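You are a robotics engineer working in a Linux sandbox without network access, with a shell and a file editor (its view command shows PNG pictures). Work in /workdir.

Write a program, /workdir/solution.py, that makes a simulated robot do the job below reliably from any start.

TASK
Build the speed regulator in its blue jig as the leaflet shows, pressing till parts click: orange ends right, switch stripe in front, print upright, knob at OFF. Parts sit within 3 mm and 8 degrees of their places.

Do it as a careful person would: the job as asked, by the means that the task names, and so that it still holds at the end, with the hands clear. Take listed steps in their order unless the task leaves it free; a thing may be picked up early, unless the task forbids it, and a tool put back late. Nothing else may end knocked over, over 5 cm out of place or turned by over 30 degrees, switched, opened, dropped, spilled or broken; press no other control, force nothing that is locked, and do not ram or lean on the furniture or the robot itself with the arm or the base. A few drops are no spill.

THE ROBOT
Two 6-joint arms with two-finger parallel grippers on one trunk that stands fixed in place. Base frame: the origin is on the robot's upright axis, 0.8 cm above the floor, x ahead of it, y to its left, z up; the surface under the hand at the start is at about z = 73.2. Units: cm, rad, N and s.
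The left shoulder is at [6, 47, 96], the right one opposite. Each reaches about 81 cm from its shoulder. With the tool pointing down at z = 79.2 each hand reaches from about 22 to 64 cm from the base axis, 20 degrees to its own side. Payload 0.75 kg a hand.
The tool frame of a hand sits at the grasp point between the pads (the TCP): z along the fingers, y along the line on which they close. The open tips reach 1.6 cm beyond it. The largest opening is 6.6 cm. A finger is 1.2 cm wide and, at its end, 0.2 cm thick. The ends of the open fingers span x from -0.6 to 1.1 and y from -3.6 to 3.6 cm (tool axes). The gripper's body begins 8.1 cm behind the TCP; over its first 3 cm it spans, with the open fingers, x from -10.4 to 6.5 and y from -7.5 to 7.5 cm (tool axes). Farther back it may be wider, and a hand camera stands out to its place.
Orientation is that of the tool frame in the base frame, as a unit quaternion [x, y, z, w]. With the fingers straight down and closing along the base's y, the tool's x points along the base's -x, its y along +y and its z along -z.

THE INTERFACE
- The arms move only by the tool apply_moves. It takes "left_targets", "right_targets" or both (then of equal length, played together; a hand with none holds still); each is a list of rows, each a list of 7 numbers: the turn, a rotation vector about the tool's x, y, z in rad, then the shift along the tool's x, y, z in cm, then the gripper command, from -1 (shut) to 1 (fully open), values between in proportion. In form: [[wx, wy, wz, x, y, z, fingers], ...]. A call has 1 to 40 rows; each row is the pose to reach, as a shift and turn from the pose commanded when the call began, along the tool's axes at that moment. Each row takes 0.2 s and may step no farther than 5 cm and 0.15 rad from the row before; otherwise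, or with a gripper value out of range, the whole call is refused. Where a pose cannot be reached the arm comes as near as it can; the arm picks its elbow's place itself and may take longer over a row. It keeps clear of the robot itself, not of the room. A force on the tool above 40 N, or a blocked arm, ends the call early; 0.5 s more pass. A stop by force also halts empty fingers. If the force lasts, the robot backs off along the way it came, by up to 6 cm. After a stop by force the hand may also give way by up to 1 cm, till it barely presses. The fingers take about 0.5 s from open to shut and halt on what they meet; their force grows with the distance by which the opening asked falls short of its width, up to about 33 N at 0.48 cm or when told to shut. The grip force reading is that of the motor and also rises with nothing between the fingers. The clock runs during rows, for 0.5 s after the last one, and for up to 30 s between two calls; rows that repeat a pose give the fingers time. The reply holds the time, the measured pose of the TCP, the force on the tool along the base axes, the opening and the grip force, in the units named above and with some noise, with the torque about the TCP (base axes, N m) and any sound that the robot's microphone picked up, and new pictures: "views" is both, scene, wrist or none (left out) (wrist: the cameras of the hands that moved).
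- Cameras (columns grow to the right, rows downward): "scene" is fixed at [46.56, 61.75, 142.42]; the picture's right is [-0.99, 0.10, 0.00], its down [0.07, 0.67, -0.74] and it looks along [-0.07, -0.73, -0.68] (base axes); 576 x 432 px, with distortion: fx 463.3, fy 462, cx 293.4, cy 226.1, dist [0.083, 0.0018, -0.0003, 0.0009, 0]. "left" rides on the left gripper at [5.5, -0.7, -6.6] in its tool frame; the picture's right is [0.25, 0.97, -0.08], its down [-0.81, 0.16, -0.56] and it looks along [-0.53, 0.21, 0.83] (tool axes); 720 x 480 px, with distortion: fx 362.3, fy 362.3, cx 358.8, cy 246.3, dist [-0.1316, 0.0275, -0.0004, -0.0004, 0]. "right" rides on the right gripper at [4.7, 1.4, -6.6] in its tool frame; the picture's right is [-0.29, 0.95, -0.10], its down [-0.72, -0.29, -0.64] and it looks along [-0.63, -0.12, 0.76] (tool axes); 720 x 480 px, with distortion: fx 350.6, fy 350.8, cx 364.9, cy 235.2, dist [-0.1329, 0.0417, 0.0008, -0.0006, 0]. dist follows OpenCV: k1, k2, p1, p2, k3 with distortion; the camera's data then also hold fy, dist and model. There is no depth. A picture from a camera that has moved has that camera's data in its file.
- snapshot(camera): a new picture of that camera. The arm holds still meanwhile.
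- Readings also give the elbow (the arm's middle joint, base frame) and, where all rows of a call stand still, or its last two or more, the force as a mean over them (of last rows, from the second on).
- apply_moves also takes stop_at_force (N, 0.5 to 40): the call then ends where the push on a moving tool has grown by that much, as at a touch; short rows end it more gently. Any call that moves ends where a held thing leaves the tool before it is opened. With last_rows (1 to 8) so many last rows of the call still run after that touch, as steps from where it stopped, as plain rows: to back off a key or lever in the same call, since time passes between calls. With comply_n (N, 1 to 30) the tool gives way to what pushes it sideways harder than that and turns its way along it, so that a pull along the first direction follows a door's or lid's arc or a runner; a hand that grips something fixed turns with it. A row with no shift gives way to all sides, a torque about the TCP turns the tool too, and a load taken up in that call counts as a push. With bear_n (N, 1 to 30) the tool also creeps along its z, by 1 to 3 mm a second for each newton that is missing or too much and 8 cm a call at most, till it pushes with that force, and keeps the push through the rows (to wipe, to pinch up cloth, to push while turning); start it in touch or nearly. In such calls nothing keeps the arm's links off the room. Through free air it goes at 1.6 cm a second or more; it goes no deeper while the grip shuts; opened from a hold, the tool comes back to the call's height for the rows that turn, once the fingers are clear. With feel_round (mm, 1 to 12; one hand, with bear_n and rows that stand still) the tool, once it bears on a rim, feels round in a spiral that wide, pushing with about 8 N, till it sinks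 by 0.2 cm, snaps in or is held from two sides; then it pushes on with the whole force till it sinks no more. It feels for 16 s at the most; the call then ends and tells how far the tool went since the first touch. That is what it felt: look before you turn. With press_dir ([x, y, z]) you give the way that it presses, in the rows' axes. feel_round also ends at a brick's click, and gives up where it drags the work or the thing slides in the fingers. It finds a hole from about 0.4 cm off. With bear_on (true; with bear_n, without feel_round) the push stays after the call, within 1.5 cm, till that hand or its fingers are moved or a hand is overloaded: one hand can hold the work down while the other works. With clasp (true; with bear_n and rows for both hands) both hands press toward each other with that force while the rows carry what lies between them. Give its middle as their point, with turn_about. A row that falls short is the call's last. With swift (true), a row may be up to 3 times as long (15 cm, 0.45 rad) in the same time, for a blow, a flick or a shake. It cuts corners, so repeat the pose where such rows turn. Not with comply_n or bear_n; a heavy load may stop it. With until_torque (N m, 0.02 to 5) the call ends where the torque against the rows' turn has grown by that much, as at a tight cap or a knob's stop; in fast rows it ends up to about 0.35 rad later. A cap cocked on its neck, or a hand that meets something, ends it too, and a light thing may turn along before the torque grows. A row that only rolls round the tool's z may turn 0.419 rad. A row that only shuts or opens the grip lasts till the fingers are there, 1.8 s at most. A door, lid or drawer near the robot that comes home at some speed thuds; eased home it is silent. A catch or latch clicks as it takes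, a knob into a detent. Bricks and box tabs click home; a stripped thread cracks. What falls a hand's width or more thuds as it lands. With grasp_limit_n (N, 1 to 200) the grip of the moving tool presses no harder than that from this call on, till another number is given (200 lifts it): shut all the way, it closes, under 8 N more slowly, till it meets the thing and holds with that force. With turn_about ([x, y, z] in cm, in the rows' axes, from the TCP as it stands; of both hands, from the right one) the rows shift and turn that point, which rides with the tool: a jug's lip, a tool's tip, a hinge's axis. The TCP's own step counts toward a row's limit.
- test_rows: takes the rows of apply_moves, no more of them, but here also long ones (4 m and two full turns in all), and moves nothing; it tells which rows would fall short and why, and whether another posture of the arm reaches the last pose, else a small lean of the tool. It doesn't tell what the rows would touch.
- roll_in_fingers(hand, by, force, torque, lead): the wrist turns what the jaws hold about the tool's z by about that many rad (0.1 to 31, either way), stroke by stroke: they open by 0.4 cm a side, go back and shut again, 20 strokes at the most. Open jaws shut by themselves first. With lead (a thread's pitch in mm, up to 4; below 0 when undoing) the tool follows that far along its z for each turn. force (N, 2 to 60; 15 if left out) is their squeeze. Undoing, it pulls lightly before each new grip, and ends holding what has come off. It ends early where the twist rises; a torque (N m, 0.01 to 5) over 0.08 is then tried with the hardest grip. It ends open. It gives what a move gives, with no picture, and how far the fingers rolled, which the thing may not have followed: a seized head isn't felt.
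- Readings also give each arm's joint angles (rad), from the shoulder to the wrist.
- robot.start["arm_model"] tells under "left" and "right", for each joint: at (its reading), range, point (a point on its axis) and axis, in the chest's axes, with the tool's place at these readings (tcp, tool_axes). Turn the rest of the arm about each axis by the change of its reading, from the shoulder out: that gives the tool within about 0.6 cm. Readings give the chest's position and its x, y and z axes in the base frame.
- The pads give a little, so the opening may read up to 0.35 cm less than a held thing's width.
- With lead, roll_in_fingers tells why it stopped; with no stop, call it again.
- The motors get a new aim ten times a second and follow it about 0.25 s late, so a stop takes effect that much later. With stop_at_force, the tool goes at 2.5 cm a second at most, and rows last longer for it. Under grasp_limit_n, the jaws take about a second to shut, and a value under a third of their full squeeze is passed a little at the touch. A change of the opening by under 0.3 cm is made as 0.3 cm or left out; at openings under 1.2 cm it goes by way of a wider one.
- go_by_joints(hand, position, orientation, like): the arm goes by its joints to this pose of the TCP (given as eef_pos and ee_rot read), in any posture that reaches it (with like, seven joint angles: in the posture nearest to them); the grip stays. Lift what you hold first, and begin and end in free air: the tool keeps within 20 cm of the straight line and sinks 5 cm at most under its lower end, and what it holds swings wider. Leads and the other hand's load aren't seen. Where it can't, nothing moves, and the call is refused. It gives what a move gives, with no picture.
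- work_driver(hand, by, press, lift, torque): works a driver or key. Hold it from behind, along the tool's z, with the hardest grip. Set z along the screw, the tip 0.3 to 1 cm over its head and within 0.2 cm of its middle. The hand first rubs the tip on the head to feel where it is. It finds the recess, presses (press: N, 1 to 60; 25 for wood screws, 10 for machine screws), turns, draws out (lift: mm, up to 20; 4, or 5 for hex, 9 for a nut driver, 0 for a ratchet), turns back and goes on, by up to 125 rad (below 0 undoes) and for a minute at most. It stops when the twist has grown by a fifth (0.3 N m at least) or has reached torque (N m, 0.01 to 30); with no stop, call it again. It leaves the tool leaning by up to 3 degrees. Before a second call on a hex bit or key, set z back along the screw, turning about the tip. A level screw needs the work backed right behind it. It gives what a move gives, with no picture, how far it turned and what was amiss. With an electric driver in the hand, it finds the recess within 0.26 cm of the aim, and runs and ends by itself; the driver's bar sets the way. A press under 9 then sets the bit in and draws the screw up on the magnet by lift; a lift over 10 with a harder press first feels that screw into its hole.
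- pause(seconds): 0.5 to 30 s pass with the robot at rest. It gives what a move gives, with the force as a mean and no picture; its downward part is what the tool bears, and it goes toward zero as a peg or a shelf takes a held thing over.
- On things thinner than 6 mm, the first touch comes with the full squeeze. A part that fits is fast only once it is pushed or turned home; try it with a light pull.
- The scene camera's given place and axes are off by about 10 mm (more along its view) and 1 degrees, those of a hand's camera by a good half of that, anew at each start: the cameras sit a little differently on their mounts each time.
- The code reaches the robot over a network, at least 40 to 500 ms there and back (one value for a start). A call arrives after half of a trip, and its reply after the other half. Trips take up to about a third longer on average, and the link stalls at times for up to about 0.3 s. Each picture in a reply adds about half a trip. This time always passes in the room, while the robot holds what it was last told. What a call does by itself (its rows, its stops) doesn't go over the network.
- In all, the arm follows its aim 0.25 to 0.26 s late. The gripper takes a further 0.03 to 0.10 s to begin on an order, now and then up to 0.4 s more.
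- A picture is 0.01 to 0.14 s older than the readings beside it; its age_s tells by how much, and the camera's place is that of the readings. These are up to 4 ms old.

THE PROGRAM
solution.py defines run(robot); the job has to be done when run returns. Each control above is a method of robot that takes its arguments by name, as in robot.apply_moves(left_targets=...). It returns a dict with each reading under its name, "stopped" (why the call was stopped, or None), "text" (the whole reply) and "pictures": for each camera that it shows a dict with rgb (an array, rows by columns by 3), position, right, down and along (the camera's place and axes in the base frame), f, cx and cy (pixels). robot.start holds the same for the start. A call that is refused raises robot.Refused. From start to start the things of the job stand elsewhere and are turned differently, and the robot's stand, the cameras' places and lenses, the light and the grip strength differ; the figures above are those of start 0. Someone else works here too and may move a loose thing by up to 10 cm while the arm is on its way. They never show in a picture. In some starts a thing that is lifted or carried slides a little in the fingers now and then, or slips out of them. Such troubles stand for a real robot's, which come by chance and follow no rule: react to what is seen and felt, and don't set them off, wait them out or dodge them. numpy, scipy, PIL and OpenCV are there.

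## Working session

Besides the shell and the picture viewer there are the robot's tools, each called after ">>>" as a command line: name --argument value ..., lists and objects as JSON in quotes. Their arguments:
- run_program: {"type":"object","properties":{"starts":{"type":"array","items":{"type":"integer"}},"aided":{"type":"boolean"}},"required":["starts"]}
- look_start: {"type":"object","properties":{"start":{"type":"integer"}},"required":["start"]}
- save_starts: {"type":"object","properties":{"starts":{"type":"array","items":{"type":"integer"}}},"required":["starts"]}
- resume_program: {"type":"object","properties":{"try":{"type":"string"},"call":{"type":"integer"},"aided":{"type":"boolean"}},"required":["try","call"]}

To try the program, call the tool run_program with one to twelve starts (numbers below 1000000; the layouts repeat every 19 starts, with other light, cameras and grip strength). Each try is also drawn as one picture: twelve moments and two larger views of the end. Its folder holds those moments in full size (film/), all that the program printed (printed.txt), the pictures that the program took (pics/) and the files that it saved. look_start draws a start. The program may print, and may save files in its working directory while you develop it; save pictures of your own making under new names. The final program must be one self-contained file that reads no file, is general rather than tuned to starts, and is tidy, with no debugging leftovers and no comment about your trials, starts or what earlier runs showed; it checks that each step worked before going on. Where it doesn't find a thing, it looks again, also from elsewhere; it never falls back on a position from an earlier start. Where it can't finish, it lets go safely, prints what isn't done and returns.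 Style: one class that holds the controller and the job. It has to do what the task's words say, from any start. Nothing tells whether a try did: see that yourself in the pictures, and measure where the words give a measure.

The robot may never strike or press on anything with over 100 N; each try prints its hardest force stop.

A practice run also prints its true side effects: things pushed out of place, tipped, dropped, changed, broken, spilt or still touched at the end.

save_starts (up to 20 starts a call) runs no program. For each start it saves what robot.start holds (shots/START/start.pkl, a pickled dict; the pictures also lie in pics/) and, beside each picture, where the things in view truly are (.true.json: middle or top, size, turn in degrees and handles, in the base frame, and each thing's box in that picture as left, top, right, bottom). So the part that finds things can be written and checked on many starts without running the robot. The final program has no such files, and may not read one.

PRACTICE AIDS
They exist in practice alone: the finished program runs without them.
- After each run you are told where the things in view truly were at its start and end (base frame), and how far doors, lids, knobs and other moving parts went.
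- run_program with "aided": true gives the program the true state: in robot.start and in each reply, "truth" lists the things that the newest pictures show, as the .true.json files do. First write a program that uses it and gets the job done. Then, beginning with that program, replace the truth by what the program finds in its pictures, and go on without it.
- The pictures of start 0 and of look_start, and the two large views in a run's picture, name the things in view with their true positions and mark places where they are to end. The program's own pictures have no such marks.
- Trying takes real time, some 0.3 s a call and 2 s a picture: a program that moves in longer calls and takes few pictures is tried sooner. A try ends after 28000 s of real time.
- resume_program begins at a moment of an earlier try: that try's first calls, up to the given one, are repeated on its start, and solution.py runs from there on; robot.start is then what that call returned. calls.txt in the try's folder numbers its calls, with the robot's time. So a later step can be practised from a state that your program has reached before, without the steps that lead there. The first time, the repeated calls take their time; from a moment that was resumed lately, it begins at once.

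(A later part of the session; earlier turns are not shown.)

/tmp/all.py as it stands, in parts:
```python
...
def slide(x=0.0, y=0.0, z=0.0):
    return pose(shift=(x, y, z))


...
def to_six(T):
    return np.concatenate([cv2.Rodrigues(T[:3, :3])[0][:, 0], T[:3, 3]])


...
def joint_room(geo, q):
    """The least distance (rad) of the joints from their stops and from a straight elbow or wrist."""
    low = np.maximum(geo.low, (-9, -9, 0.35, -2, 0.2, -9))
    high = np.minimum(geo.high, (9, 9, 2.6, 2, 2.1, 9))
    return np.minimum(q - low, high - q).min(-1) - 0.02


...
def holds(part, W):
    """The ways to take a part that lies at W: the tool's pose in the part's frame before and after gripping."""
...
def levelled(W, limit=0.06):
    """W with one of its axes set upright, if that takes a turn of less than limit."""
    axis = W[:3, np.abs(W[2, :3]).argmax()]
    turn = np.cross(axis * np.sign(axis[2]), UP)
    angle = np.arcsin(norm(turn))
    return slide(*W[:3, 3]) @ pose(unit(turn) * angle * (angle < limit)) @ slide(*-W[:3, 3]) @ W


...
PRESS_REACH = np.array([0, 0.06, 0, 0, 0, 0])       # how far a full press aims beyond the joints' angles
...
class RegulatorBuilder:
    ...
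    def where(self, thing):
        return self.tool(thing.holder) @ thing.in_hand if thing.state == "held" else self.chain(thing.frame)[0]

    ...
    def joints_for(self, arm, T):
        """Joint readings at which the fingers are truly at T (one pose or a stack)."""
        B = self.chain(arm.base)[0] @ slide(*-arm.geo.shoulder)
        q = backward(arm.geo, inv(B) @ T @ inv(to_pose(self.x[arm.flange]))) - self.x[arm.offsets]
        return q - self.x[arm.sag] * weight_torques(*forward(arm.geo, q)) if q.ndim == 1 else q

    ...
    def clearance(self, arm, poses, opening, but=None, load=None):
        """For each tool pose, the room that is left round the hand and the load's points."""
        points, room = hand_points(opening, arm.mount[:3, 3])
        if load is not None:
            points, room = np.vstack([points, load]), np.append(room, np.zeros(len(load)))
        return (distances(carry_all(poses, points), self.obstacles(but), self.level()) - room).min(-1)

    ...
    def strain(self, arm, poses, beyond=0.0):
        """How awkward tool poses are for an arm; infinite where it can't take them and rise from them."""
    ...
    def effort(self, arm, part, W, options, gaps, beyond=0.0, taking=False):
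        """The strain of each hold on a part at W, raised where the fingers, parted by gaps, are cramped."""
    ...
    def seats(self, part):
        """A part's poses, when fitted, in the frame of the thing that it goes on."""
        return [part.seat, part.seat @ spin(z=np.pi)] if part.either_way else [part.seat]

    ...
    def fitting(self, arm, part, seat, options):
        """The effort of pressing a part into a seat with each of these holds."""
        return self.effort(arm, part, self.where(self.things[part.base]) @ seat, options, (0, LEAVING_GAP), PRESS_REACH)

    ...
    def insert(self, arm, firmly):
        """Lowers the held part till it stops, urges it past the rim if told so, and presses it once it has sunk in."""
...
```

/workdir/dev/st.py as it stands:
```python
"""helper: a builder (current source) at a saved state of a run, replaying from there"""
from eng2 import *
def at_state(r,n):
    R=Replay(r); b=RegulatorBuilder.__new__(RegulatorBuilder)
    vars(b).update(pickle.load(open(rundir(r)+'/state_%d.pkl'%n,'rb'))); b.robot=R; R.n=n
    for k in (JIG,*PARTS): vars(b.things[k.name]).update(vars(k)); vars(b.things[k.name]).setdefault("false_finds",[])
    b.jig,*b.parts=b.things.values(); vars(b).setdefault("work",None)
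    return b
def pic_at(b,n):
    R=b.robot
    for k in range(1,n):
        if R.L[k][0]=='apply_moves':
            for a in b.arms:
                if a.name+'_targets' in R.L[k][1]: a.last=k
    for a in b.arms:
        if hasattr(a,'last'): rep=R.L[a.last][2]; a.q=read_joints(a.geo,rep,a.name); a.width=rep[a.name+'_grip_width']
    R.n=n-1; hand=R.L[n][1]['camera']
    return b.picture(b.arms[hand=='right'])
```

```bash
cd /workdir && export OMP_NUM_THREADS=1 OPENBLAS_NUM_THREADS=1 && cat dev/eng2.py | head -40 && cd dev && cat > /tmp/a.py <<'E'
import sys; sys.path.insert(0,'/workdir/dev')
from st import *
b=at_state('026_start232',374)
p=b.things['blue capacitor']; W=levelled(b.where(p)); print(to_six(b.where(b.jig)))
opts=holds(p,W)
for arm in b.arms:
    t=0.6*b.effort(arm,p,W,opts,[1.4],taking=True)
    st=b.strain(arm,W@np.array([h.before for h in opts]))
    for seat in b.seats(p):
        f=b.fitting(arm,p,seat,opts)
        for k in np.argsort(f)[:8]:
            if f[k]<np.inf: print(arm.name,k,opts[k].width,'fit %.2f take %.2f strain %.2f'%(f[k],t[k],st[k]), b.clearance(arm,(W@opts[k].before)[None],opts[k].width+1.4,p))
print([ (to_six(W)) for f,W in b.racks])
for t in b.things.values(): print(t.name,t.state,to_six(b.where(t)))
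E
python3 /tmp/a.py
```

```text
import sys,pickle,json,time,glob,os
for f in sorted(glob.glob('/workdir/src/*.py')): pass
exec(compile(''.join(open(f).read() for f in sorted(glob.glob('/workdir/src/*.py'))),'/tmp/all.py','exec'))
open('/tmp/all.py','w').write(''.join(open(f).read() for f in sorted(glob.glob('/workdir/src/*.py'))))
from lg import mont
cv2.setNumThreads(1)
np.set_printoptions(precision=3,suppress=True,linewidth=170)
def rundir(r): return sorted(glob.glob('/workdir/runs/'+(r if '_' in r else '*_start'+r)))[-1]
def load(r):
    L=[]
    with open(rundir(r)+'/log.pkl','rb') as f:
        while True:
            try: L.append(pickle.load(f))
            except EOFError: return L
def dec(rep):
    r=dict(rep); r['pictures']={h:dict(c,rgb=cv2.imdecode(c['rgb'],1)) for h,c in rep['pictures'].items()}; return r
class End(BaseException): pass
class Replay:
    class Refused(Exception): pass
    def __init__(s,r,upto=None):
        s.L=load(r)[:upto]; s.n=0; s.start=s.last=dec(s.L[0][2]); s.truth={t['name']:t for t in s.start.get('truth') or []}
    def __getattr__(s,name):
        def call(**kw):
            s.n+=1
            if s.n>=len(s.L): raise End('log over')
            if s.L[s.n][0]!=name or set(kw)!=set(s.L[s.n][1]): raise End('diverged at %d: %s vs %s'%(s.n,name,s.L[s.n][0]))
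            s.last=rep=dec(s.L[s.n][2])
            for t in rep.get('truth') or []: s.truth[t['name']]=t
            return rep
        return call
def draw(v,items,sc=2,box=None,others=(),pad=12):
    pts=[]
    for k,(form,T) in enumerate(items):
        l=outline(v,form,T,list(others)+[i for j,i in enumerate(items) if j!=k],spacing=3,most=3000); pts.append(pixels(v,rays_to(carry(T,l.points))))
    P=np.vstack(pts)
    if box is None:
        lo=np.maximum(P.min(0)-pad,0).astype(int); hi=np.minimum(P.max(0)+pad,v.size).astype(int)
    else: lo,hi=np.array(box[:2]),np.array(box[2:])
    if sc>20: sc=sc/max(hi-lo)
    im=cv2.resize(np.float32(v.rgb[lo[1]:hi[1],lo[0]:hi[0]]),None,fx=sc,fy=sc,interpolation=cv2.INTER_CUBIC)
[ 0.    -0.    -1.601 53.364  2.684 73.208]
left 24 2.0 fit 4.73 take inf strain 3.38 [-0.242]
left 25 2.0 fit 5.28 take inf strain 3.95 [-1.224]
left 29 2.0 fit 11.01 take inf strain inf [0.58]
left 28 2.0 fit 14.76 take inf strain inf [0.511]
left 27 2.0 fit 15.44 take inf strain inf [-0.174]
left 51 2.0 fit 4.73 take inf strain inf [-0.242]
left 52 2.0 fit 5.28 take inf strain inf [-1.224]
left 2 2.0 fit 11.01 take inf strain inf [0.58]
left 1 2.0 fit 14.76 take inf strain inf [0.511]
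left 0 2.0 fit 15.44 take inf strain inf [-0.174]
right 2 2.0 fit 11.07 take inf strain inf [0.58]
right 1 2.0 fit 15.72 take inf strain inf [0.58]
right 29 2.0 fit 11.07 take inf strain inf [0.58]
right 28 2.0 fit 15.72 take inf strain inf [0.58]
[array([ 0.   ,  0.   , -1.606, 60.881, 22.57 , 73.279])]
jig fitted [ 0.    -0.    -1.601 53.364  2.684 73.208]
backplate fitted [ 0.001  0.002 -1.601 53.372  2.71  74.237]
board fitted [ 0.001  0.003 -1.593 53.334  2.723 74.936]
yellow capacitor fitted [ 0.003 -0.001  1.549 53.416  6.422 75.146]
red capacitor fitted [ 0.001  0.003 -1.593 53.385  5.022 75.142]
blue capacitor loose [-0.     0.     2.616 33.158 27.434 73.208]
switch loose [  0.      0.     -1.747  52.069 -26.992  73.207]
cover loose [  0.001  -0.001  -1.681  55.969 -12.848  73.209]
knob loose [ -0.      0.001  -1.096  41.212 -11.656  73.208]
```

```bash
cd /workdir && export OMP_NUM_THREADS=1 OPENBLAS_NUM_THREADS=1 && cat > /tmp/a.py <<'E'
import sys; sys.path.insert(0,'/workdir/dev')
from st import *
b=at_state('026_start232',374)
p=b.things['blue capacitor']; W=levelled(b.where(p)); print(to_six(b.where(b.jig)))
opts=holds(p,W)
print(b.arms[0].geo.low,b.arms[0].geo.high)
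for arm in b.arms:
    print(arm.name,b.x[arm.offsets])
    for seat in b.seats(p)[:1]:
        S=b.where(b.things['board'])@seat
        f=b.fitting(arm,p,seat,opts)
        for k,h in enumerate(opts):
            T=S@h.T; q=b.joints_for(arm,T[None])[0]; r=b.joints_for(arm,(slide(z=7)@T)[None])[0]
            room=min(joint_room(arm.geo,q+PRESS_REACH),joint_room(arm.geo,r))
            if room>-0.25: print(k,h.width,'lean %.0f'%np.degrees(np.arcsin(T[2,0])),'fit %.1f room %.2f %.2f'%(f[k],joint_room(arm.geo,q+PRESS_REACH),joint_room(arm.geo,r)),q,[float(b.clearance(arm,T[None],h.width+g,p)[0].round(2)) for g in (0,.9)])
E
python3 /tmp/a.py; grep -h "PLAN blue" runs/02[345]_start213/trace.txt runs/*_start4/trace.txt runs/*_start99/trace.txt | cut -c1-170
```

```text
[ 0.    -0.    -1.601 53.364  2.684 73.208]
[-3.054 -1.815  0.035 -3.054 -1.833 -3.054] [3.054 1.222 3.107 3.054 2.199 3.054]
left [ 0.001 -0.002 -0.001  0.019 -0.043  0.07 ]
6 2.0 lean -28 fit inf room -0.24 -0.17 [ 0.873  1.386  0.198 -0.356  1.966  2.293] [0.14, 0.25]
7 2.0 lean -24 fit inf room -0.24 -0.17 [ 0.861  1.378  0.198 -0.309  1.92   2.295] [0.16, 0.25]
8 2.0 lean -20 fit inf room -0.23 -0.17 [ 0.848  1.371  0.198 -0.262  1.874  2.294] [0.18, 0.25]
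9 2.0 lean -16 fit inf room -0.22 -0.17 [ 0.835  1.365  0.198 -0.215  1.827  2.29 ] [0.2, 0.25]
10 2.0 lean -12 fit inf room -0.22 -0.17 [ 0.821  1.36   0.198 -0.168  1.78   2.284] [0.23, 0.25]
11 2.0 lean -8 fit inf room -0.21 -0.17 [ 0.806  1.356  0.198 -0.12   1.733  2.276] [0.27, 0.27]
12 2.0 lean -4 fit inf room -0.21 -0.17 [ 0.79   1.354  0.198 -0.071  1.685  2.265] [0.3, 0.3]
13 2.0 lean -0 fit inf room -0.21 -0.17 [ 0.774  1.353  0.198 -0.02   1.637  2.251] [0.33, 0.33]
14 2.0 lean 4 fit inf room -0.21 -0.17 [0.758 1.353 0.198 0.031 1.59  2.234] [0.3, 0.3]
15 2.0 lean 8 fit inf room -0.21 -0.17 [0.741 1.356 0.198 0.085 1.542 2.215] [0.26, 0.26]
16 2.0 lean 12 fit inf room -0.22 -0.17 [0.723 1.36  0.198 0.14  1.495 2.192] [0.23, 0.25]
17 2.0 lean 16 fit inf room -0.22 -0.17 [0.706 1.366 0.198 0.198 1.449 2.165] [0.2, 0.25]
18 2.0 lean 20 fit inf room -0.23 -0.17 [0.688 1.373 0.198 0.258 1.403 2.135] [0.18, 0.25]
19 2.0 lean 24 fit inf room -0.24 -0.17 [0.671 1.382 0.198 0.321 1.359 2.101] [0.18, 0.25]
20 2.0 lean 28 fit inf room -0.10 0.04 [0.653 1.244 0.501 0.411 1.177 1.997] [0.18, 0.25]
21 2.0 lean 32 fit inf room -0.05 0.11 [0.636 1.192 0.631 0.505 1.085 1.906] [0.18, 0.25]
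22 2.0 lean 36 fit inf room -0.02 0.16 [0.619 1.161 0.723 0.607 1.018 1.81 ] [0.18, 0.25]
23 2.0 lean 40 fit inf room -0.00 0.18 [0.602 1.142 0.793 0.717 0.969 1.706] [0.18, 0.25]
24 2.0 lean 44 fit 4.7 room 0.01 0.20 [0.586 1.133 0.849 0.832 0.937 1.598] [0.18, 0.25]
25 2.0 lean 48 fit 5.3 room 0.01 0.21 [0.571 1.131 0.892 0.95  0.919 1.487] [0.17, 0.25]
26 2.0 lean 52 fit inf room 0.01 0.21 [0.557 1.135 0.926 1.067 0.915 1.378] [-0.25, -0.25]
27 2.0 lean -52 fit 15.4 room 0.01 0.21 [ 0.565  1.13   0.917  1.052  0.911 -1.739] [0.18, 0.25]
28 2.0 lean -48 fit 14.8 room 0.01 0.21 [ 0.579  1.128  0.879  0.933  0.918 -1.628] [0.18, 0.25]
29 2.0 lean -44 fit 11.0 room 0.01 0.19 [ 0.595  1.133  0.83   0.814  0.94  -1.516] [0.18, 0.25]
30 2.0 lean -40 fit inf room -0.00 0.17 [ 0.611  1.147  0.768  0.699  0.976 -1.407] [0.18, 0.25]
31 2.0 lean -36 fit inf room -0.03 0.14 [ 0.628  1.17   0.69   0.589  1.03  -1.303] [0.18, 0.25]
32 2.0 lean -32 fit inf room -0.07 0.09 [ 0.645  1.208  0.585  0.488  1.104 -1.206] [0.18, 0.25]
33 2.0 lean -28 fit inf room -0.14 -0.07 [ 0.662  1.277  0.421  0.394  1.214 -1.112] [0.18, 0.25]
34 2.0 lean -24 fit inf room -0.24 -0.17 [ 0.68   1.378  0.198  0.312  1.36  -1.028] [0.18, 0.25]
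35 2.0 lean -20 fit inf room -0.23 -0.17 [ 0.698  1.369  0.198  0.25   1.404 -0.995] [0.18, 0.25]
36 2.0 lean -16 fit inf room -0.22 -0.17 [ 0.715  1.363  0.198  0.19   1.449 -0.965] [0.2, 0.25]
37 2.0 lean -12 fit inf room -0.22 -0.17 [ 0.733  1.358  0.198  0.133  1.495 -0.94 ] [0.23, 0.25]
38 2.0 lean -8 fit inf room -0.21 -0.17 [ 0.75   1.354  0.198  0.078  1.542 -0.917] [0.27, 0.27]
39 2.0 lean -4 fit inf room -0.21 -0.17 [ 0.767  1.353  0.198  0.025  1.59  -0.898] [0.3, 0.3]
40 2.0 lean 0 fit inf room -0.21 -0.17 [ 0.783  1.353  0.198 -0.026  1.637 -0.882] [0.25, 0.33]
41 2.0 lean 4 fit inf room -0.21 -0.17 [ 0.799  1.354  0.198 -0.076  1.685 -0.869] [0.18, 0.3]
42 2.0 lean 8 fit inf room -0.22 -0.17 [ 0.814  1.358  0.198 -0.125  1.732 -0.858] [0.11, 0.26]
43 2.0 lean 12 fit inf room -0.22 -0.17 [ 0.828  1.362  0.198 -0.173  1.779 -0.85 ] [0.08, 0.25]
44 2.0 lean 16 fit inf room -0.23 -0.17 [ 0.842  1.368  0.198 -0.22   1.826 -0.844] [0.04, 0.25]
45 2.0 lean 20 fit inf room -0.23 -0.17 [ 0.856  1.375  0.198 -0.266  1.872 -0.841] [0.02, 0.25]
46 2.0 lean 24 fit inf room -0.24 -0.17 [ 0.868  1.382  0.198 -0.313  1.918 -0.841] [0.02, 0.25]
47 2.0 lean 28 fit inf room -0.25 -0.17 [ 0.88   1.391  0.198 -0.359  1.964 -0.843] [0.02, 0.25]
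54 1.1 lean -52 fit inf room 0.05 0.25 [ 0.983  1.09   0.985 -1.126  0.856  1.592] [0.01, -0.22]
55 1.1 lean -48 fit inf room 0.05 0.24 [ 0.969  1.089  0.945 -0.997  0.863  1.469] [0.07, -0.22]
56 1.1 lean -44 fit inf room 0.05 0.23 [ 0.954  1.095  0.894 -0.87   0.886  1.346] [0.07, -0.22]
57 1.1 lean -40 fit inf room 0.03 0.21 [ 0.939  1.108  0.832 -0.747  0.925  1.228] [0.07, -0.22]
58 1.1 lean -36 fit inf room 0.01 0.18 [ 0.923  1.131  0.754 -0.633  0.982  1.118] [0.07, -0.22]
59 1.1 lean -32 fit inf room -0.03 0.13 [ 0.906  1.167  0.654 -0.528  1.057  1.017] [0.07, -0.22]
60 1.1 lean -28 fit inf room -0.08 0.05 [ 0.89   1.225  0.512 -0.434  1.16   0.924] [0.07, -0.21]
61 1.1 lean -24 fit inf room -0.23 -0.17 [ 0.873  1.37   0.198 -0.346  1.352  0.821] [0.09, -0.2]
62 1.1 lean -20 fit inf room -0.22 -0.17 [ 0.856  1.362  0.198 -0.286  1.399  0.789] [0.12, -0.19]
63 1.1 lean -16 fit inf room -0.21 -0.17 [ 0.839  1.355  0.198 -0.229  1.448  0.761] [0.14, -0.17]
64 1.1 lean -12 fit inf room -0.21 -0.17 [ 0.823  1.351  0.198 -0.174  1.497  0.736] [0.17, -0.16]
65 1.1 lean -8 fit inf room -0.21 -0.17 [ 0.806  1.348  0.198 -0.122  1.546  0.715] [0.18, -0.15]
66 1.1 lean -4 fit inf room -0.21 -0.17 [ 0.791  1.347  0.198 -0.072  1.596  0.696] [0.2, -0.15]
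67 1.1 lean 0 fit inf room -0.21 -0.17 [ 0.775  1.347  0.198 -0.023  1.645  0.681] [0.21, -0.14]
68 1.1 lean 4 fit inf room -0.21 -0.17 [0.76  1.348 0.198 0.024 1.696 0.669] [0.19, -0.15]
69 1.1 lean 8 fit inf room -0.21 -0.17 [0.746 1.351 0.198 0.07  1.746 0.659] [0.17, -0.16]
70 1.1 lean 12 fit inf room -0.21 -0.17 [0.732 1.355 0.198 0.115 1.796 0.652] [0.14, -0.17]
71 1.1 lean 16 fit inf room -0.22 -0.17 [0.719 1.36  0.198 0.159 1.845 0.647] [0.11, -0.19]
72 1.1 lean 20 fit inf room -0.22 -0.17 [0.707 1.367 0.198 0.203 1.894 0.645] [0.08, -0.21]
73 1.1 lean 24 fit inf room -0.23 -0.17 [0.695 1.374 0.198 0.248 1.942 0.646] [0.07, -0.22]
74 1.1 lean 28 fit inf room -0.24 -0.17 [0.684 1.383 0.198 0.292 1.989 0.648] [0.07, -0.22]
86 1.1 lean -32 fit inf room -0.25 -0.17 [ 0.677  1.388  0.198  0.339  2.033 -2.482] [0.07, -0.22]
87 1.1 lean -28 fit inf room -0.24 -0.17 [ 0.688  1.378  0.198  0.294  1.986 -2.487] [0.07, -0.21]
88 1.1 lean -24 fit inf room -0.23 -0.17 [ 0.7    1.37   0.198  0.25   1.938 -2.49 ] [0.09, -0.2]
89 1.1 lean -20 fit inf room -0.22 -0.17 [ 0.712  1.363  0.198  0.205  1.89  -2.49 ] [0.12, -0.19]
90 1.1 lean -16 fit inf room -0.22 -0.17 [ 0.725  1.357  0.198  0.161  1.841 -2.488] [0.14, -0.17]
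91 1.1 lean -12 fit inf room -0.21 -0.17 [ 0.738  1.353  0.198  0.116  1.792 -2.483] [0.17, -0.16]
92 1.1 lean -8 fit inf room -0.21 -0.17 [ 0.752  1.349  0.198  0.071  1.741 -2.476] [0.18, -0.15]
93 1.1 lean -4 fit inf room -0.21 -0.17 [ 0.767  1.347  0.198  0.024  1.691 -2.466] [0.2, -0.15]
94 1.1 lean -0 fit inf room -0.21 -0.17 [ 0.782  1.347  0.198 -0.023  1.64  -2.454] [0.21, -0.14]
95 1.1 lean 4 fit inf room -0.21 -0.17 [ 0.798  1.347  0.198 -0.072  1.59  -2.438] [0.19, -0.15]
96 1.1 lean 8 fit inf room -0.21 -0.17 [ 0.814  1.349  0.198 -0.123  1.54  -2.42 ] [0.17, -0.16]
97 1.1 lean 12 fit inf room -0.21 -0.17 [ 0.83   1.353  0.198 -0.176  1.49  -2.398] [0.14, -0.17]
98 1.1 lean 16 fit inf room -0.22 -0.17 [ 0.847  1.358  0.198 -0.231  1.441 -2.373] [0.11, -0.19]
99 1.1 lean 20 fit inf room -0.22 -0.17 [ 0.863  1.366  0.198 -0.288  1.392 -2.344] [0.08, -0.21]
100 1.1 lean 24 fit inf room -0.12 -0.17 [ 0.88   1.266  0.418 -0.361  1.239 -2.273] [0.07, -0.22]
101 1.1 lean 28 fit inf room -0.05 0.10 [ 0.897  1.187  0.599 -0.448  1.111 -2.186] [0.07, -0.22]
102 1.1 lean 32 fit inf room -0.00 0.16 [ 0.914  1.143  0.714 -0.545  1.022 -2.094] [0.07, -0.22]
103 1.1 lean 36 fit inf room 0.03 0.20 [ 0.93   1.115  0.801 -0.652  0.954 -1.992] [0.07, -0.22]
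104 1.1 lean 40 fit inf room 0.04 0.22 [ 0.946  1.098  0.871 -0.768  0.904 -1.88 ] [0.07, -0.22]
105 1.1 lean 44 fit inf room 0.05 0.24 [ 0.961  1.088  0.927 -0.893  0.87  -1.761] [0.03, -0.22]
106 1.1 lean 48 fit inf room 0.06 0.25 [ 0.975  1.086  0.971 -1.022  0.851 -1.637] [0.02, -0.22]
107 1.1 lean 52 fit inf room 0.05 0.25 [ 0.989  1.09   1.007 -1.15   0.847 -1.515] [0.0, -0.26]
right [-0.02   0.002 -0.007  0.043 -0.01   0.015]
0 2.0 lean -52 fit inf room 0.02 0.22 [ 0.606  1.126  0.927  1.039  0.83  -1.651] [-0.01, -0.01]
1 2.0 lean -48 fit 15.7 room 0.02 0.21 [ 0.62   1.126  0.885  0.911  0.841 -1.529] [0.07, 0.25]
2 2.0 lean -44 fit 11.1 room 0.01 0.19 [ 0.635  1.134  0.83   0.784  0.868 -1.407] [0.07, 0.25]
3 2.0 lean -40 fit inf room -0.01 0.17 [ 0.651  1.151  0.761  0.663  0.912 -1.29 ] [0.07, 0.25]
4 2.0 lean -36 fit inf room -0.04 0.13 [ 0.667  1.179  0.672  0.55   0.975 -1.181] [0.1, 0.25]
5 2.0 lean -32 fit inf room -0.08 0.07 [ 0.683  1.227  0.549  0.447  1.063 -1.079] [0.12, 0.25]
6 2.0 lean -28 fit inf room -0.19 -0.17 [ 0.7    1.334  0.308  0.349  1.215 -0.971] [0.14, 0.25]
7 2.0 lean -24 fit inf room -0.23 -0.17 [ 0.716  1.375  0.205  0.279  1.309 -0.913] [0.16, 0.25]
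8 2.0 lean -20 fit inf room -0.22 -0.17 [ 0.733  1.367  0.205  0.218  1.356 -0.881] [0.18, 0.25]
9 2.0 lean -16 fit inf room -0.22 -0.17 [ 0.75   1.36   0.205  0.161  1.405 -0.852] [0.2, 0.25]
10 2.0 lean -12 fit inf room -0.21 -0.17 [ 0.766  1.355  0.205  0.106  1.455 -0.827] [0.23, 0.25]
11 2.0 lean -8 fit inf room -0.21 -0.17 [ 0.782  1.352  0.205  0.054  1.505 -0.805] [0.27, 0.27]
12 2.0 lean -4 fit inf room -0.21 -0.17 [ 0.798  1.35   0.205  0.004  1.555 -0.787] [0.3, 0.3]
13 2.0 lean -0 fit inf room -0.21 -0.17 [ 0.813  1.35   0.205 -0.045  1.605 -0.771] [0.33, 0.33]
14 2.0 lean 4 fit inf room -0.21 -0.17 [ 0.828  1.351  0.205 -0.092  1.655 -0.758] [0.3, 0.3]
15 2.0 lean 8 fit inf room -0.21 -0.17 [ 0.842  1.354  0.205 -0.138  1.705 -0.749] [0.26, 0.26]
16 2.0 lean 12 fit inf room -0.22 -0.17 [ 0.856  1.359  0.205 -0.183  1.754 -0.741] [0.23, 0.25]
17 2.0 lean 16 fit inf room -0.22 -0.17 [ 0.869  1.364  0.205 -0.228  1.803 -0.736] [0.2, 0.25]
18 2.0 lean 20 fit inf room -0.23 -0.17 [ 0.881  1.371  0.205 -0.272  1.852 -0.734] [0.18, 0.25]
19 2.0 lean 24 fit inf room -0.24 -0.17 [ 0.893  1.378  0.205 -0.316  1.9   -0.734] [0.18, 0.25]
20 2.0 lean 28 fit inf room -0.25 -0.17 [ 0.904  1.387  0.205 -0.36   1.947 -0.736] [0.18, 0.25]
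32 2.0 lean -32 fit inf room -0.25 -0.17 [ 0.909  1.392  0.205 -0.404  1.99   2.394] [0.18, 0.25]
33 2.0 lean -28 fit inf room -0.24 -0.17 [ 0.899  1.382  0.205 -0.36   1.943  2.399] [0.18, 0.25]
34 2.0 lean -24 fit inf room -0.23 -0.17 [ 0.887  1.374  0.205 -0.315  1.896  2.401] [0.18, 0.25]
35 2.0 lean -20 fit inf room -0.23 -0.17 [ 0.875  1.367  0.205 -0.271  1.847  2.401] [0.18, 0.25]
36 2.0 lean -16 fit inf room -0.22 -0.17 [ 0.862  1.361  0.205 -0.226  1.798  2.399] [0.2, 0.25]
37 2.0 lean -12 fit inf room -0.21 -0.17 [ 0.849  1.356  0.205 -0.182  1.749  2.394] [0.23, 0.25]
38 2.0 lean -8 fit inf room -0.21 -0.17 [ 0.835  1.353  0.205 -0.136  1.699  2.386] [0.27, 0.27]
39 2.0 lean -4 fit inf room -0.21 -0.17 [ 0.821  1.35   0.205 -0.09   1.649  2.376] [0.3, 0.3]
40 2.0 lean 0 fit inf room -0.21 -0.17 [ 0.805  1.35   0.205 -0.042  1.599  2.363] [0.25, 0.33]
41 2.0 lean 4 fit inf room -0.21 -0.17 [0.79  1.35  0.205 0.007 1.548 2.347] [0.18, 0.3]
42 2.0 lean 8 fit inf room -0.21 -0.17 [0.774 1.353 0.205 0.058 1.498 2.328] [0.11, 0.26]
43 2.0 lean 12 fit inf room -0.22 -0.17 [0.758 1.357 0.205 0.111 1.447 2.306] [0.08, 0.25]
44 2.0 lean 16 fit inf room -0.22 -0.17 [0.741 1.363 0.205 0.166 1.398 2.28 ] [0.04, 0.25]
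45 2.0 lean 20 fit inf room -0.23 -0.17 [0.724 1.371 0.205 0.224 1.349 2.251] [0.02, 0.25]
46 2.0 lean 24 fit inf room -0.24 -0.17 [0.708 1.38  0.205 0.285 1.301 2.217] [0.02, 0.25]
47 2.0 lean 28 fit inf room -0.12 0.01 [0.691 1.264 0.461 0.37  1.135 2.125] [0.02, 0.25]
48 2.0 lean 32 fit inf room -0.06 0.10 [0.675 1.2   0.617 0.466 1.026 2.029] [0.02, 0.25]
49 2.0 lean 36 fit inf room -0.02 0.15 [0.658 1.163 0.72  0.572 0.949 1.927] [0.02, 0.25]
50 2.0 lean 40 fit inf room 0.00 0.18 [0.643 1.141 0.798 0.687 0.893 1.817] [0.02, 0.21]
51 2.0 lean 44 fit inf room 0.01 0.20 [0.628 1.129 0.859 0.809 0.854 1.699] [-0.75, -0.75]
52 2.0 lean 48 fit inf room 0.02 0.21 [0.613 1.125 0.907 0.937 0.831 1.578] [-1.73, -1.73]
53 2.0 lean 52 fit inf room 0.01 0.22 [0.6   1.128 0.945 1.064 0.824 1.456] [-1.08, -1.08]
54 1.1 lean -52 fit inf room -0.01 0.19 [ 1.021  1.147  0.863 -1.09   0.896  1.605] [0.01, -0.22]
55 1.1 lean -48 fit inf room -0.01 0.18 [ 1.006  1.148  0.82  -0.972  0.909  1.495] [0.07, -0.22]
56 1.1 lean -44 fit inf room -0.02 0.17 [ 0.991  1.157  0.764 -0.855  0.936  1.384] [0.07, -0.22]
57 1.1 lean -40 fit inf room -0.03 0.14 [ 0.975  1.176  0.692 -0.741  0.98   1.277] [0.07, -0.22]
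58 1.1 lean -36 fit inf room -0.07 0.09 [ 0.958  1.208  0.595 -0.635  1.045  1.174] [0.07, -0.22]
59 1.1 lean -32 fit inf room -0.13 -0.02 [ 0.942  1.267  0.449 -0.534  1.14   1.073] [0.07, -0.22]
60 1.1 lean -28 fit inf room -0.23 -0.17 [ 0.924  1.376  0.205 -0.443  1.291  0.971] [0.07, -0.21]
61 1.1 lean -24 fit inf room -0.22 -0.17 [ 0.907  1.367  0.205 -0.378  1.333  0.934] [0.09, -0.2]
62 1.1 lean -20 fit inf room -0.22 -0.17 [ 0.889  1.358  0.205 -0.315  1.377  0.902] [0.12, -0.19]
63 1.1 lean -16 fit inf room -0.21 -0.17 [ 0.872  1.352  0.205 -0.256  1.422  0.873] [0.14, -0.17]
64 1.1 lean -12 fit inf room -0.21 -0.17 [ 0.855  1.348  0.205 -0.199  1.468  0.848] [0.17, -0.16]
65 1.1 lean -8 fit inf room -0.20 -0.17 [ 0.838  1.345  0.205 -0.144  1.515  0.826] [0.18, -0.15]
66 1.1 lean -4 fit inf room -0.20 -0.17 [ 0.821  1.344  0.205 -0.091  1.562  0.808] [0.2, -0.15]
67 1.1 lean 0 fit inf room -0.20 -0.17 [ 0.805  1.344  0.205 -0.04   1.609  0.792] [0.21, -0.14]
68 1.1 lean 4 fit inf room -0.20 -0.17 [0.79  1.345 0.205 0.01  1.657 0.779] [0.19, -0.15]
69 1.1 lean 8 fit inf room -0.21 -0.17 [0.775 1.348 0.205 0.058 1.704 0.769] [0.17, -0.16]
70 1.1 lean 12 fit inf room -0.21 -0.17 [0.76  1.352 0.205 0.106 1.752 0.761] [0.14, -0.17]
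71 1.1 lean 16 fit inf room -0.22 -0.17 [0.746 1.357 0.205 0.153 1.799 0.756] [0.11, -0.19]
72 1.1 lean 20 fit inf room -0.22 -0.17 [0.733 1.364 0.205 0.2   1.846 0.753] [0.08, -0.21]
73 1.1 lean 24 fit inf room -0.23 -0.17 [0.721 1.371 0.205 0.246 1.892 0.753] [0.07, -0.22]
74 1.1 lean 28 fit inf room -0.24 -0.17 [0.709 1.38  0.205 0.293 1.937 0.755] [0.07, -0.22]
75 1.1 lean 32 fit inf room -0.25 -0.17 [0.698 1.39  0.205 0.34  1.982 0.76 ] [0.07, -0.22]
86 1.1 lean -32 fit inf room -0.24 -0.17 [ 0.704  1.385  0.205  0.336  1.982 -2.376] [0.07, -0.22]
87 1.1 lean -28 fit inf room -0.23 -0.17 [ 0.715  1.375  0.205  0.289  1.937 -2.381] [0.07, -0.21]
88 1.1 lean -24 fit inf room -0.23 -0.17 [ 0.727  1.367  0.205  0.242  1.891 -2.383] [0.09, -0.2]
89 1.1 lean -20 fit inf room -0.22 -0.17 [ 0.74   1.36   0.205  0.195  1.845 -2.382] [0.12, -0.19]
90 1.1 lean -16 fit inf room -0.21 -0.17 [ 0.753  1.354  0.205  0.148  1.798 -2.379] [0.14, -0.17]
91 1.1 lean -12 fit inf room -0.21 -0.17 [ 0.767  1.349  0.205  0.101  1.75  -2.374] [0.17, -0.16]
92 1.1 lean -8 fit inf room -0.20 -0.17 [ 0.782  1.346  0.205  0.053  1.702 -2.366] [0.18, -0.15]
93 1.1 lean -4 fit inf room -0.20 -0.17 [ 0.798  1.344  0.205  0.004  1.654 -2.355] [0.2, -0.15]
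94 1.1 lean -0 fit inf room -0.20 -0.17 [ 0.813  1.344  0.205 -0.047  1.606 -2.342] [0.21, -0.14]
95 1.1 lean 4 fit inf room -0.20 -0.17 [ 0.83   1.344  0.205 -0.098  1.559 -2.325] [0.19, -0.15]
96 1.1 lean 8 fit inf room -0.20 -0.17 [ 0.847  1.346  0.205 -0.152  1.512 -2.306] [0.17, -0.16]
97 1.1 lean 12 fit inf room -0.21 -0.17 [ 0.864  1.35   0.205 -0.207  1.465 -2.284] [0.14, -0.17]
98 1.1 lean 16 fit inf room -0.21 -0.17 [ 0.881  1.355  0.205 -0.264  1.419 -2.258] [0.11, -0.19]
99 1.1 lean 20 fit inf room -0.22 -0.17 [ 0.898  1.362  0.205 -0.324  1.374 -2.228] [0.08, -0.21]
100 1.1 lean 24 fit inf room -0.23 -0.17 [ 0.916  1.371  0.205 -0.387  1.33  -2.195] [0.07, -0.22]
101 1.1 lean 28 fit inf room -0.19 -0.17 [ 0.933  1.33   0.311 -0.46   1.238 -2.135] [0.07, -0.22]
102 1.1 lean 32 fit inf room -0.09 0.06 [ 0.95   1.232  0.533 -0.556  1.1   -2.031] [0.07, -0.22]
103 1.1 lean 36 fit inf room -0.05 0.12 [ 0.967  1.19   0.649 -0.657  1.021 -1.933] [0.07, -0.22]
104 1.1 lean 40 fit inf room -0.02 0.15 [ 0.983  1.165  0.731 -0.764  0.964 -1.831] [0.07, -0.22]
105 1.1 lean 44 fit inf room -0.01 0.18 [ 0.999  1.152  0.794 -0.878  0.926 -1.723] [0.03, -0.22]
106 1.1 lean 48 fit inf room -0.01 0.19 [ 1.014  1.147  0.843 -0.995  0.903 -1.614] [0.02, -0.22]
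107 1.1 lean 52 fit inf room -0.01 0.19 [ 1.027  1.149  0.881 -1.112  0.895 -1.505] [0.0, -0.26]
357 PLAN blue capacitor at[33.10 -11.92 .96] up[-.00 -.00 1.00] z[-.00 .00] yaw 60 right cost 9.8 w 2.0 lean 4 stop [28 2] up[.00 .00 1.00]
377 PLAN blue capacitor at[28.31 2.44 .96] up[.00 .00 1.00] z[.00 .00] yaw 30 left cost 18.5 w 1.1 lean 4 stop [43 12] up[.00 .00 1.00]
398 PLAN blue capacitor at[43.25 12.20 .96] up[.00 -.00 1.00] z[.00 .00] yaw 60 right cost 16.1 w 2.0 lean -44 seat
225 PLAN blue capacitor [-.0 .0 60.3][33.24 -11.93 .00] right cost 9.7 w 2.0 lean 4 stop [.0 .0 30.0][28.14 2.50 73.18]
245 PLAN blue capacitor [.1 -.2 30.2][28.29 2.59 -.10] left cost 17.1 w 2.0 lean -48 seatgrep: runs/*_start99/trace.txt: No such file or directory
```

```bash
cd /workdir && tail -25 runs/026_start229/trace.txt | cut -c1-200; cat dev/pm.py; grep -h '!!' runs/024_*/trace.txt | grep -v snap | cut -c1-200 | head -20; cat dev/pt2.py
```

```text
85   track yellow True 0.79 0.89 1.00 [.3 .1 -.8][.08 -.01 -.09]
87   descend x2  [.02 -.08 .04]
88     nudge tipz 0.69 [-.04 .03 -.43] F [-2 1 0] w 3.37
89     grip tipz 0.58  F [-3 4 2] w 1.87
90   load 0.67 [.2 .1 -.0][.01 .00 .02] -> [.0 .1 -.0][-.01 -.00 .00] 
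92    !! TESTDROP row 12 [.1 .4 -.4][-.08 .08 2.24] w 0.0
93   DROPPED yellow capacitor
95   .track jig True 0.79 0.64 0.44 [.0 -.1 .0][-.02 -.01 .02]
95   .track backpl True 0.78 0.36 0.34 [-.3 -.2 -.1][-.06 -.03 .03]
95   track board True 0.64 0.40 0.97 [.1 -.1 .4][-.10 -.08 .08]
95   marks False [.0 .0 .0 .0] 
95  find yellow True 0.73 at[49.16 14.91 2.74] up[-.93 -.34 -.16] z[-.09 .98] yaw 75
97   .track jig True 0.86 0.78 0.61 [-.1 -.1 -.2][-.01 -.03 -.01]
97   .track backpl True 0.70 0.63 0.47 [-.1 -.1 -.2][.05 -.04 .04]
97   .track board True 0.59 0.59 0.70 [-.0 -.2 .1][-.09 -.04 .10]
97   track yellow True 0.71 0.85 0.99 [.3 -8.8 -2.3][.35 -.02 -.11]
97  find yellow False 0.19 
97   marks False [.1 .0 .0 .0] 
99   .track jig True 0.84 0.69 0.43 [-.2 -.1 -.1][.01 -.10 -.02]
99   .track backpl True 0.77 0.58 0.48 [-.4 -.1 -.1][.02 -.08 .00]
99   .track board True 0.73 0.58 0.71 [-.1 -.2 -.1][-.04 -.10 .02]
99   track yellow True 0.75 0.82 0.95 [.3 -1.4 .2][.05 .04 -.06]
99  find yellow False 0.33 
99  EXAMINED at[49.28 14.83 2.55] up[-.93 -.37 -.02] z[-.14 .99] yaw 76 TRUE[49.6 14.6 2.7] yaw -170.0 tilt 90
99 GIVEUP
"""pm.py RUN call... : montage of the program's pictures -> /tmp/m.png"""
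import sys,glob,cv2,pickle,numpy as np
d=sorted(glob.glob('/workdir/runs/'+(sys.argv[1] if '_' in sys.argv[1] else '*_start'+sys.argv[1])))[-1]
ims=[]; want=[int(c) for c in sys.argv[2:]]
with open(d+'/log.pkl','rb') as f:
    for n in range(max(want)+1):
        r=pickle.load(f)[2]
        if n in want:
            for h,c in r['pictures'].items():
                im=cv2.resize(cv2.imdecode(c['rgb'],1)[...,::-1],(540,360)); im=(255*(im/255)**.8).astype('uint8'); cv2.putText(im,'%d %s'%(n,h),(5,18),0,.6,(0,255,255),2); ims.append(im)
if len(ims)%2: ims.append(0*ims[0])
cv2.imwrite('/tmp/m.png',np.vstack([np.hstack(ims[i:i+2]) for i in range(0,len(ims),2)]))
134    !! stopped in row 12 (left hand): the held thing left the tool; the commanded pose is now the measured one {} w 0.0
86    !! stopped in row 10 (right hand): the held thing left the tool; the commanded pose is now the measured one {} w 0.0
33    !! stopped in row 34 (left hand): the held thing left the tool; the commanded pose is now the measured one {} w 0.0
50    !! stopped in row 8 (right hand): the held thing left the tool; the commanded pose is now the measured one {} w 0.0
64    !! stopped in row 5 (left hand): the held thing left the tool; the commanded pose is now the measured one {} w 0.0
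"""planner on toppled parts"""
from pt import *
rng=np.random.default_rng(int(sys.argv[1]))
for k in rng.permutation(19)[:int(sys.argv[2])]:
    b=world(k); t0=time.time(); out=[]
    for kd in PARTS:
        part=b.things[kd.name]
        if kd.small:
            st=b.free_places(part)[0]; face=[f for f,_ in kd.faces[1:]]+[spin(x=np.pi)]*bool(kd.rolls); i=rng.integers(len(face)) if rng.random()<.5 else 0
            W=resting(kd.form,face[i],rng.random()*6.28,st[rng.integers(len(st))][:3,3]+(rng.random()*2,0,0)); b.lay(part,W); s='%s%d(%.0f,%.0f):'%(kd.name[:2],i,*W[:2,3])
            for i in range(6):
                try: p=b.plan(part)
                except RuntimeError: s+='FAIL'; break
                s+='%s%d'%(p.arm.name[0].upper(),round(np.degrees(np.arcsin((b.where(part)@p.hold.T)[2,0]))))
                if p.stop is None: break
                s+='/%d%s '%(round(np.degrees(np.arcsin((p.stop@p.hold.T)[2,0]))),'^' if p.stop[2,2]>.9 else '_')
                S=levelled(p.stop,.4); b.lay(part,slide(z=b.level()-lowest(part,S))@S)
            out.append(s)
        b.lay(part,b.where(b.things[part.base])@part.seat)
    print(k,' | '.join(out),'%.0fs'%(time.time()-t0),flush=True)
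```

```bash
cd /workdir && cat dev/pt.py && python3 dev/pm.py 026_start229 95 97 99
```

```text
from eng2 import *
from laytab import LAY
NAMES={'regulator backplate':'backplate','circuit board':'board','rotary switch':'switch','regulator cover':'cover','regulator knob':'knob'}
def world(k):
    R=Record(start=pickle.load(open('/workdir/shots/%d/start.pkl'%k,'rb')))
    b=RegulatorBuilder(R); L=LAY[k]; z=L['jig'][2]-.5
    b.x[5]=z-TABLE_HEIGHT
    for n,v in L.items():
        if 'leaf' in n:
            a=np.radians(v[3]); b.leaflet=np.array([v[0]+9.7*np.sin(a),v[1]-9.7*np.cos(a),a]); continue
        t=b.things[NAMES.get(n,n)]
        zz=v[2]-t.height/2; zz=z if zz<z+.25 else z+1.2
        b.lay(t,slide(v[0],v[1],zz)@spin(z=np.radians(v[3])))
        if zz>z+.5: b.racks.append((rack(t.size[0]),slide(z=-1.2)@b.where(t)))
    return b
if __name__=='__main__':
  for k in map(int,sys.argv[1:] or range(19)):
    b=world(k); out=[]; t0=time.time()
    for kd in PARTS:
        part=b.things[kd.name]; s=kd.name[:3]+':'
        for i in range(4):
            try: p=b.plan(part)
            except RuntimeError: s+='FAIL'; break
            W=b.where(part); tip=carry(p.hold.T,TIP)
            s+='%s%d'%(p.arm.name[0].upper(),round(np.degrees(np.arccos(-p.hold.T[2,2]))))+('(w%.1f,x%.0f%s)'%(p.hold.width,tip[0],'' if np.allclose(p.hold.T,p.hold.before) else ',t') if p.hold.cost or p.hold.width<2 else '')
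            if p.stop is None: break
            b.lay(part,p.stop); s+='>'
        b.lay(part,b.where(b.things[part.base])@part.seat); out.append(s)
    print(k,' '.join(out),'%.0fs'%(time.time()-t0),flush=True)
```

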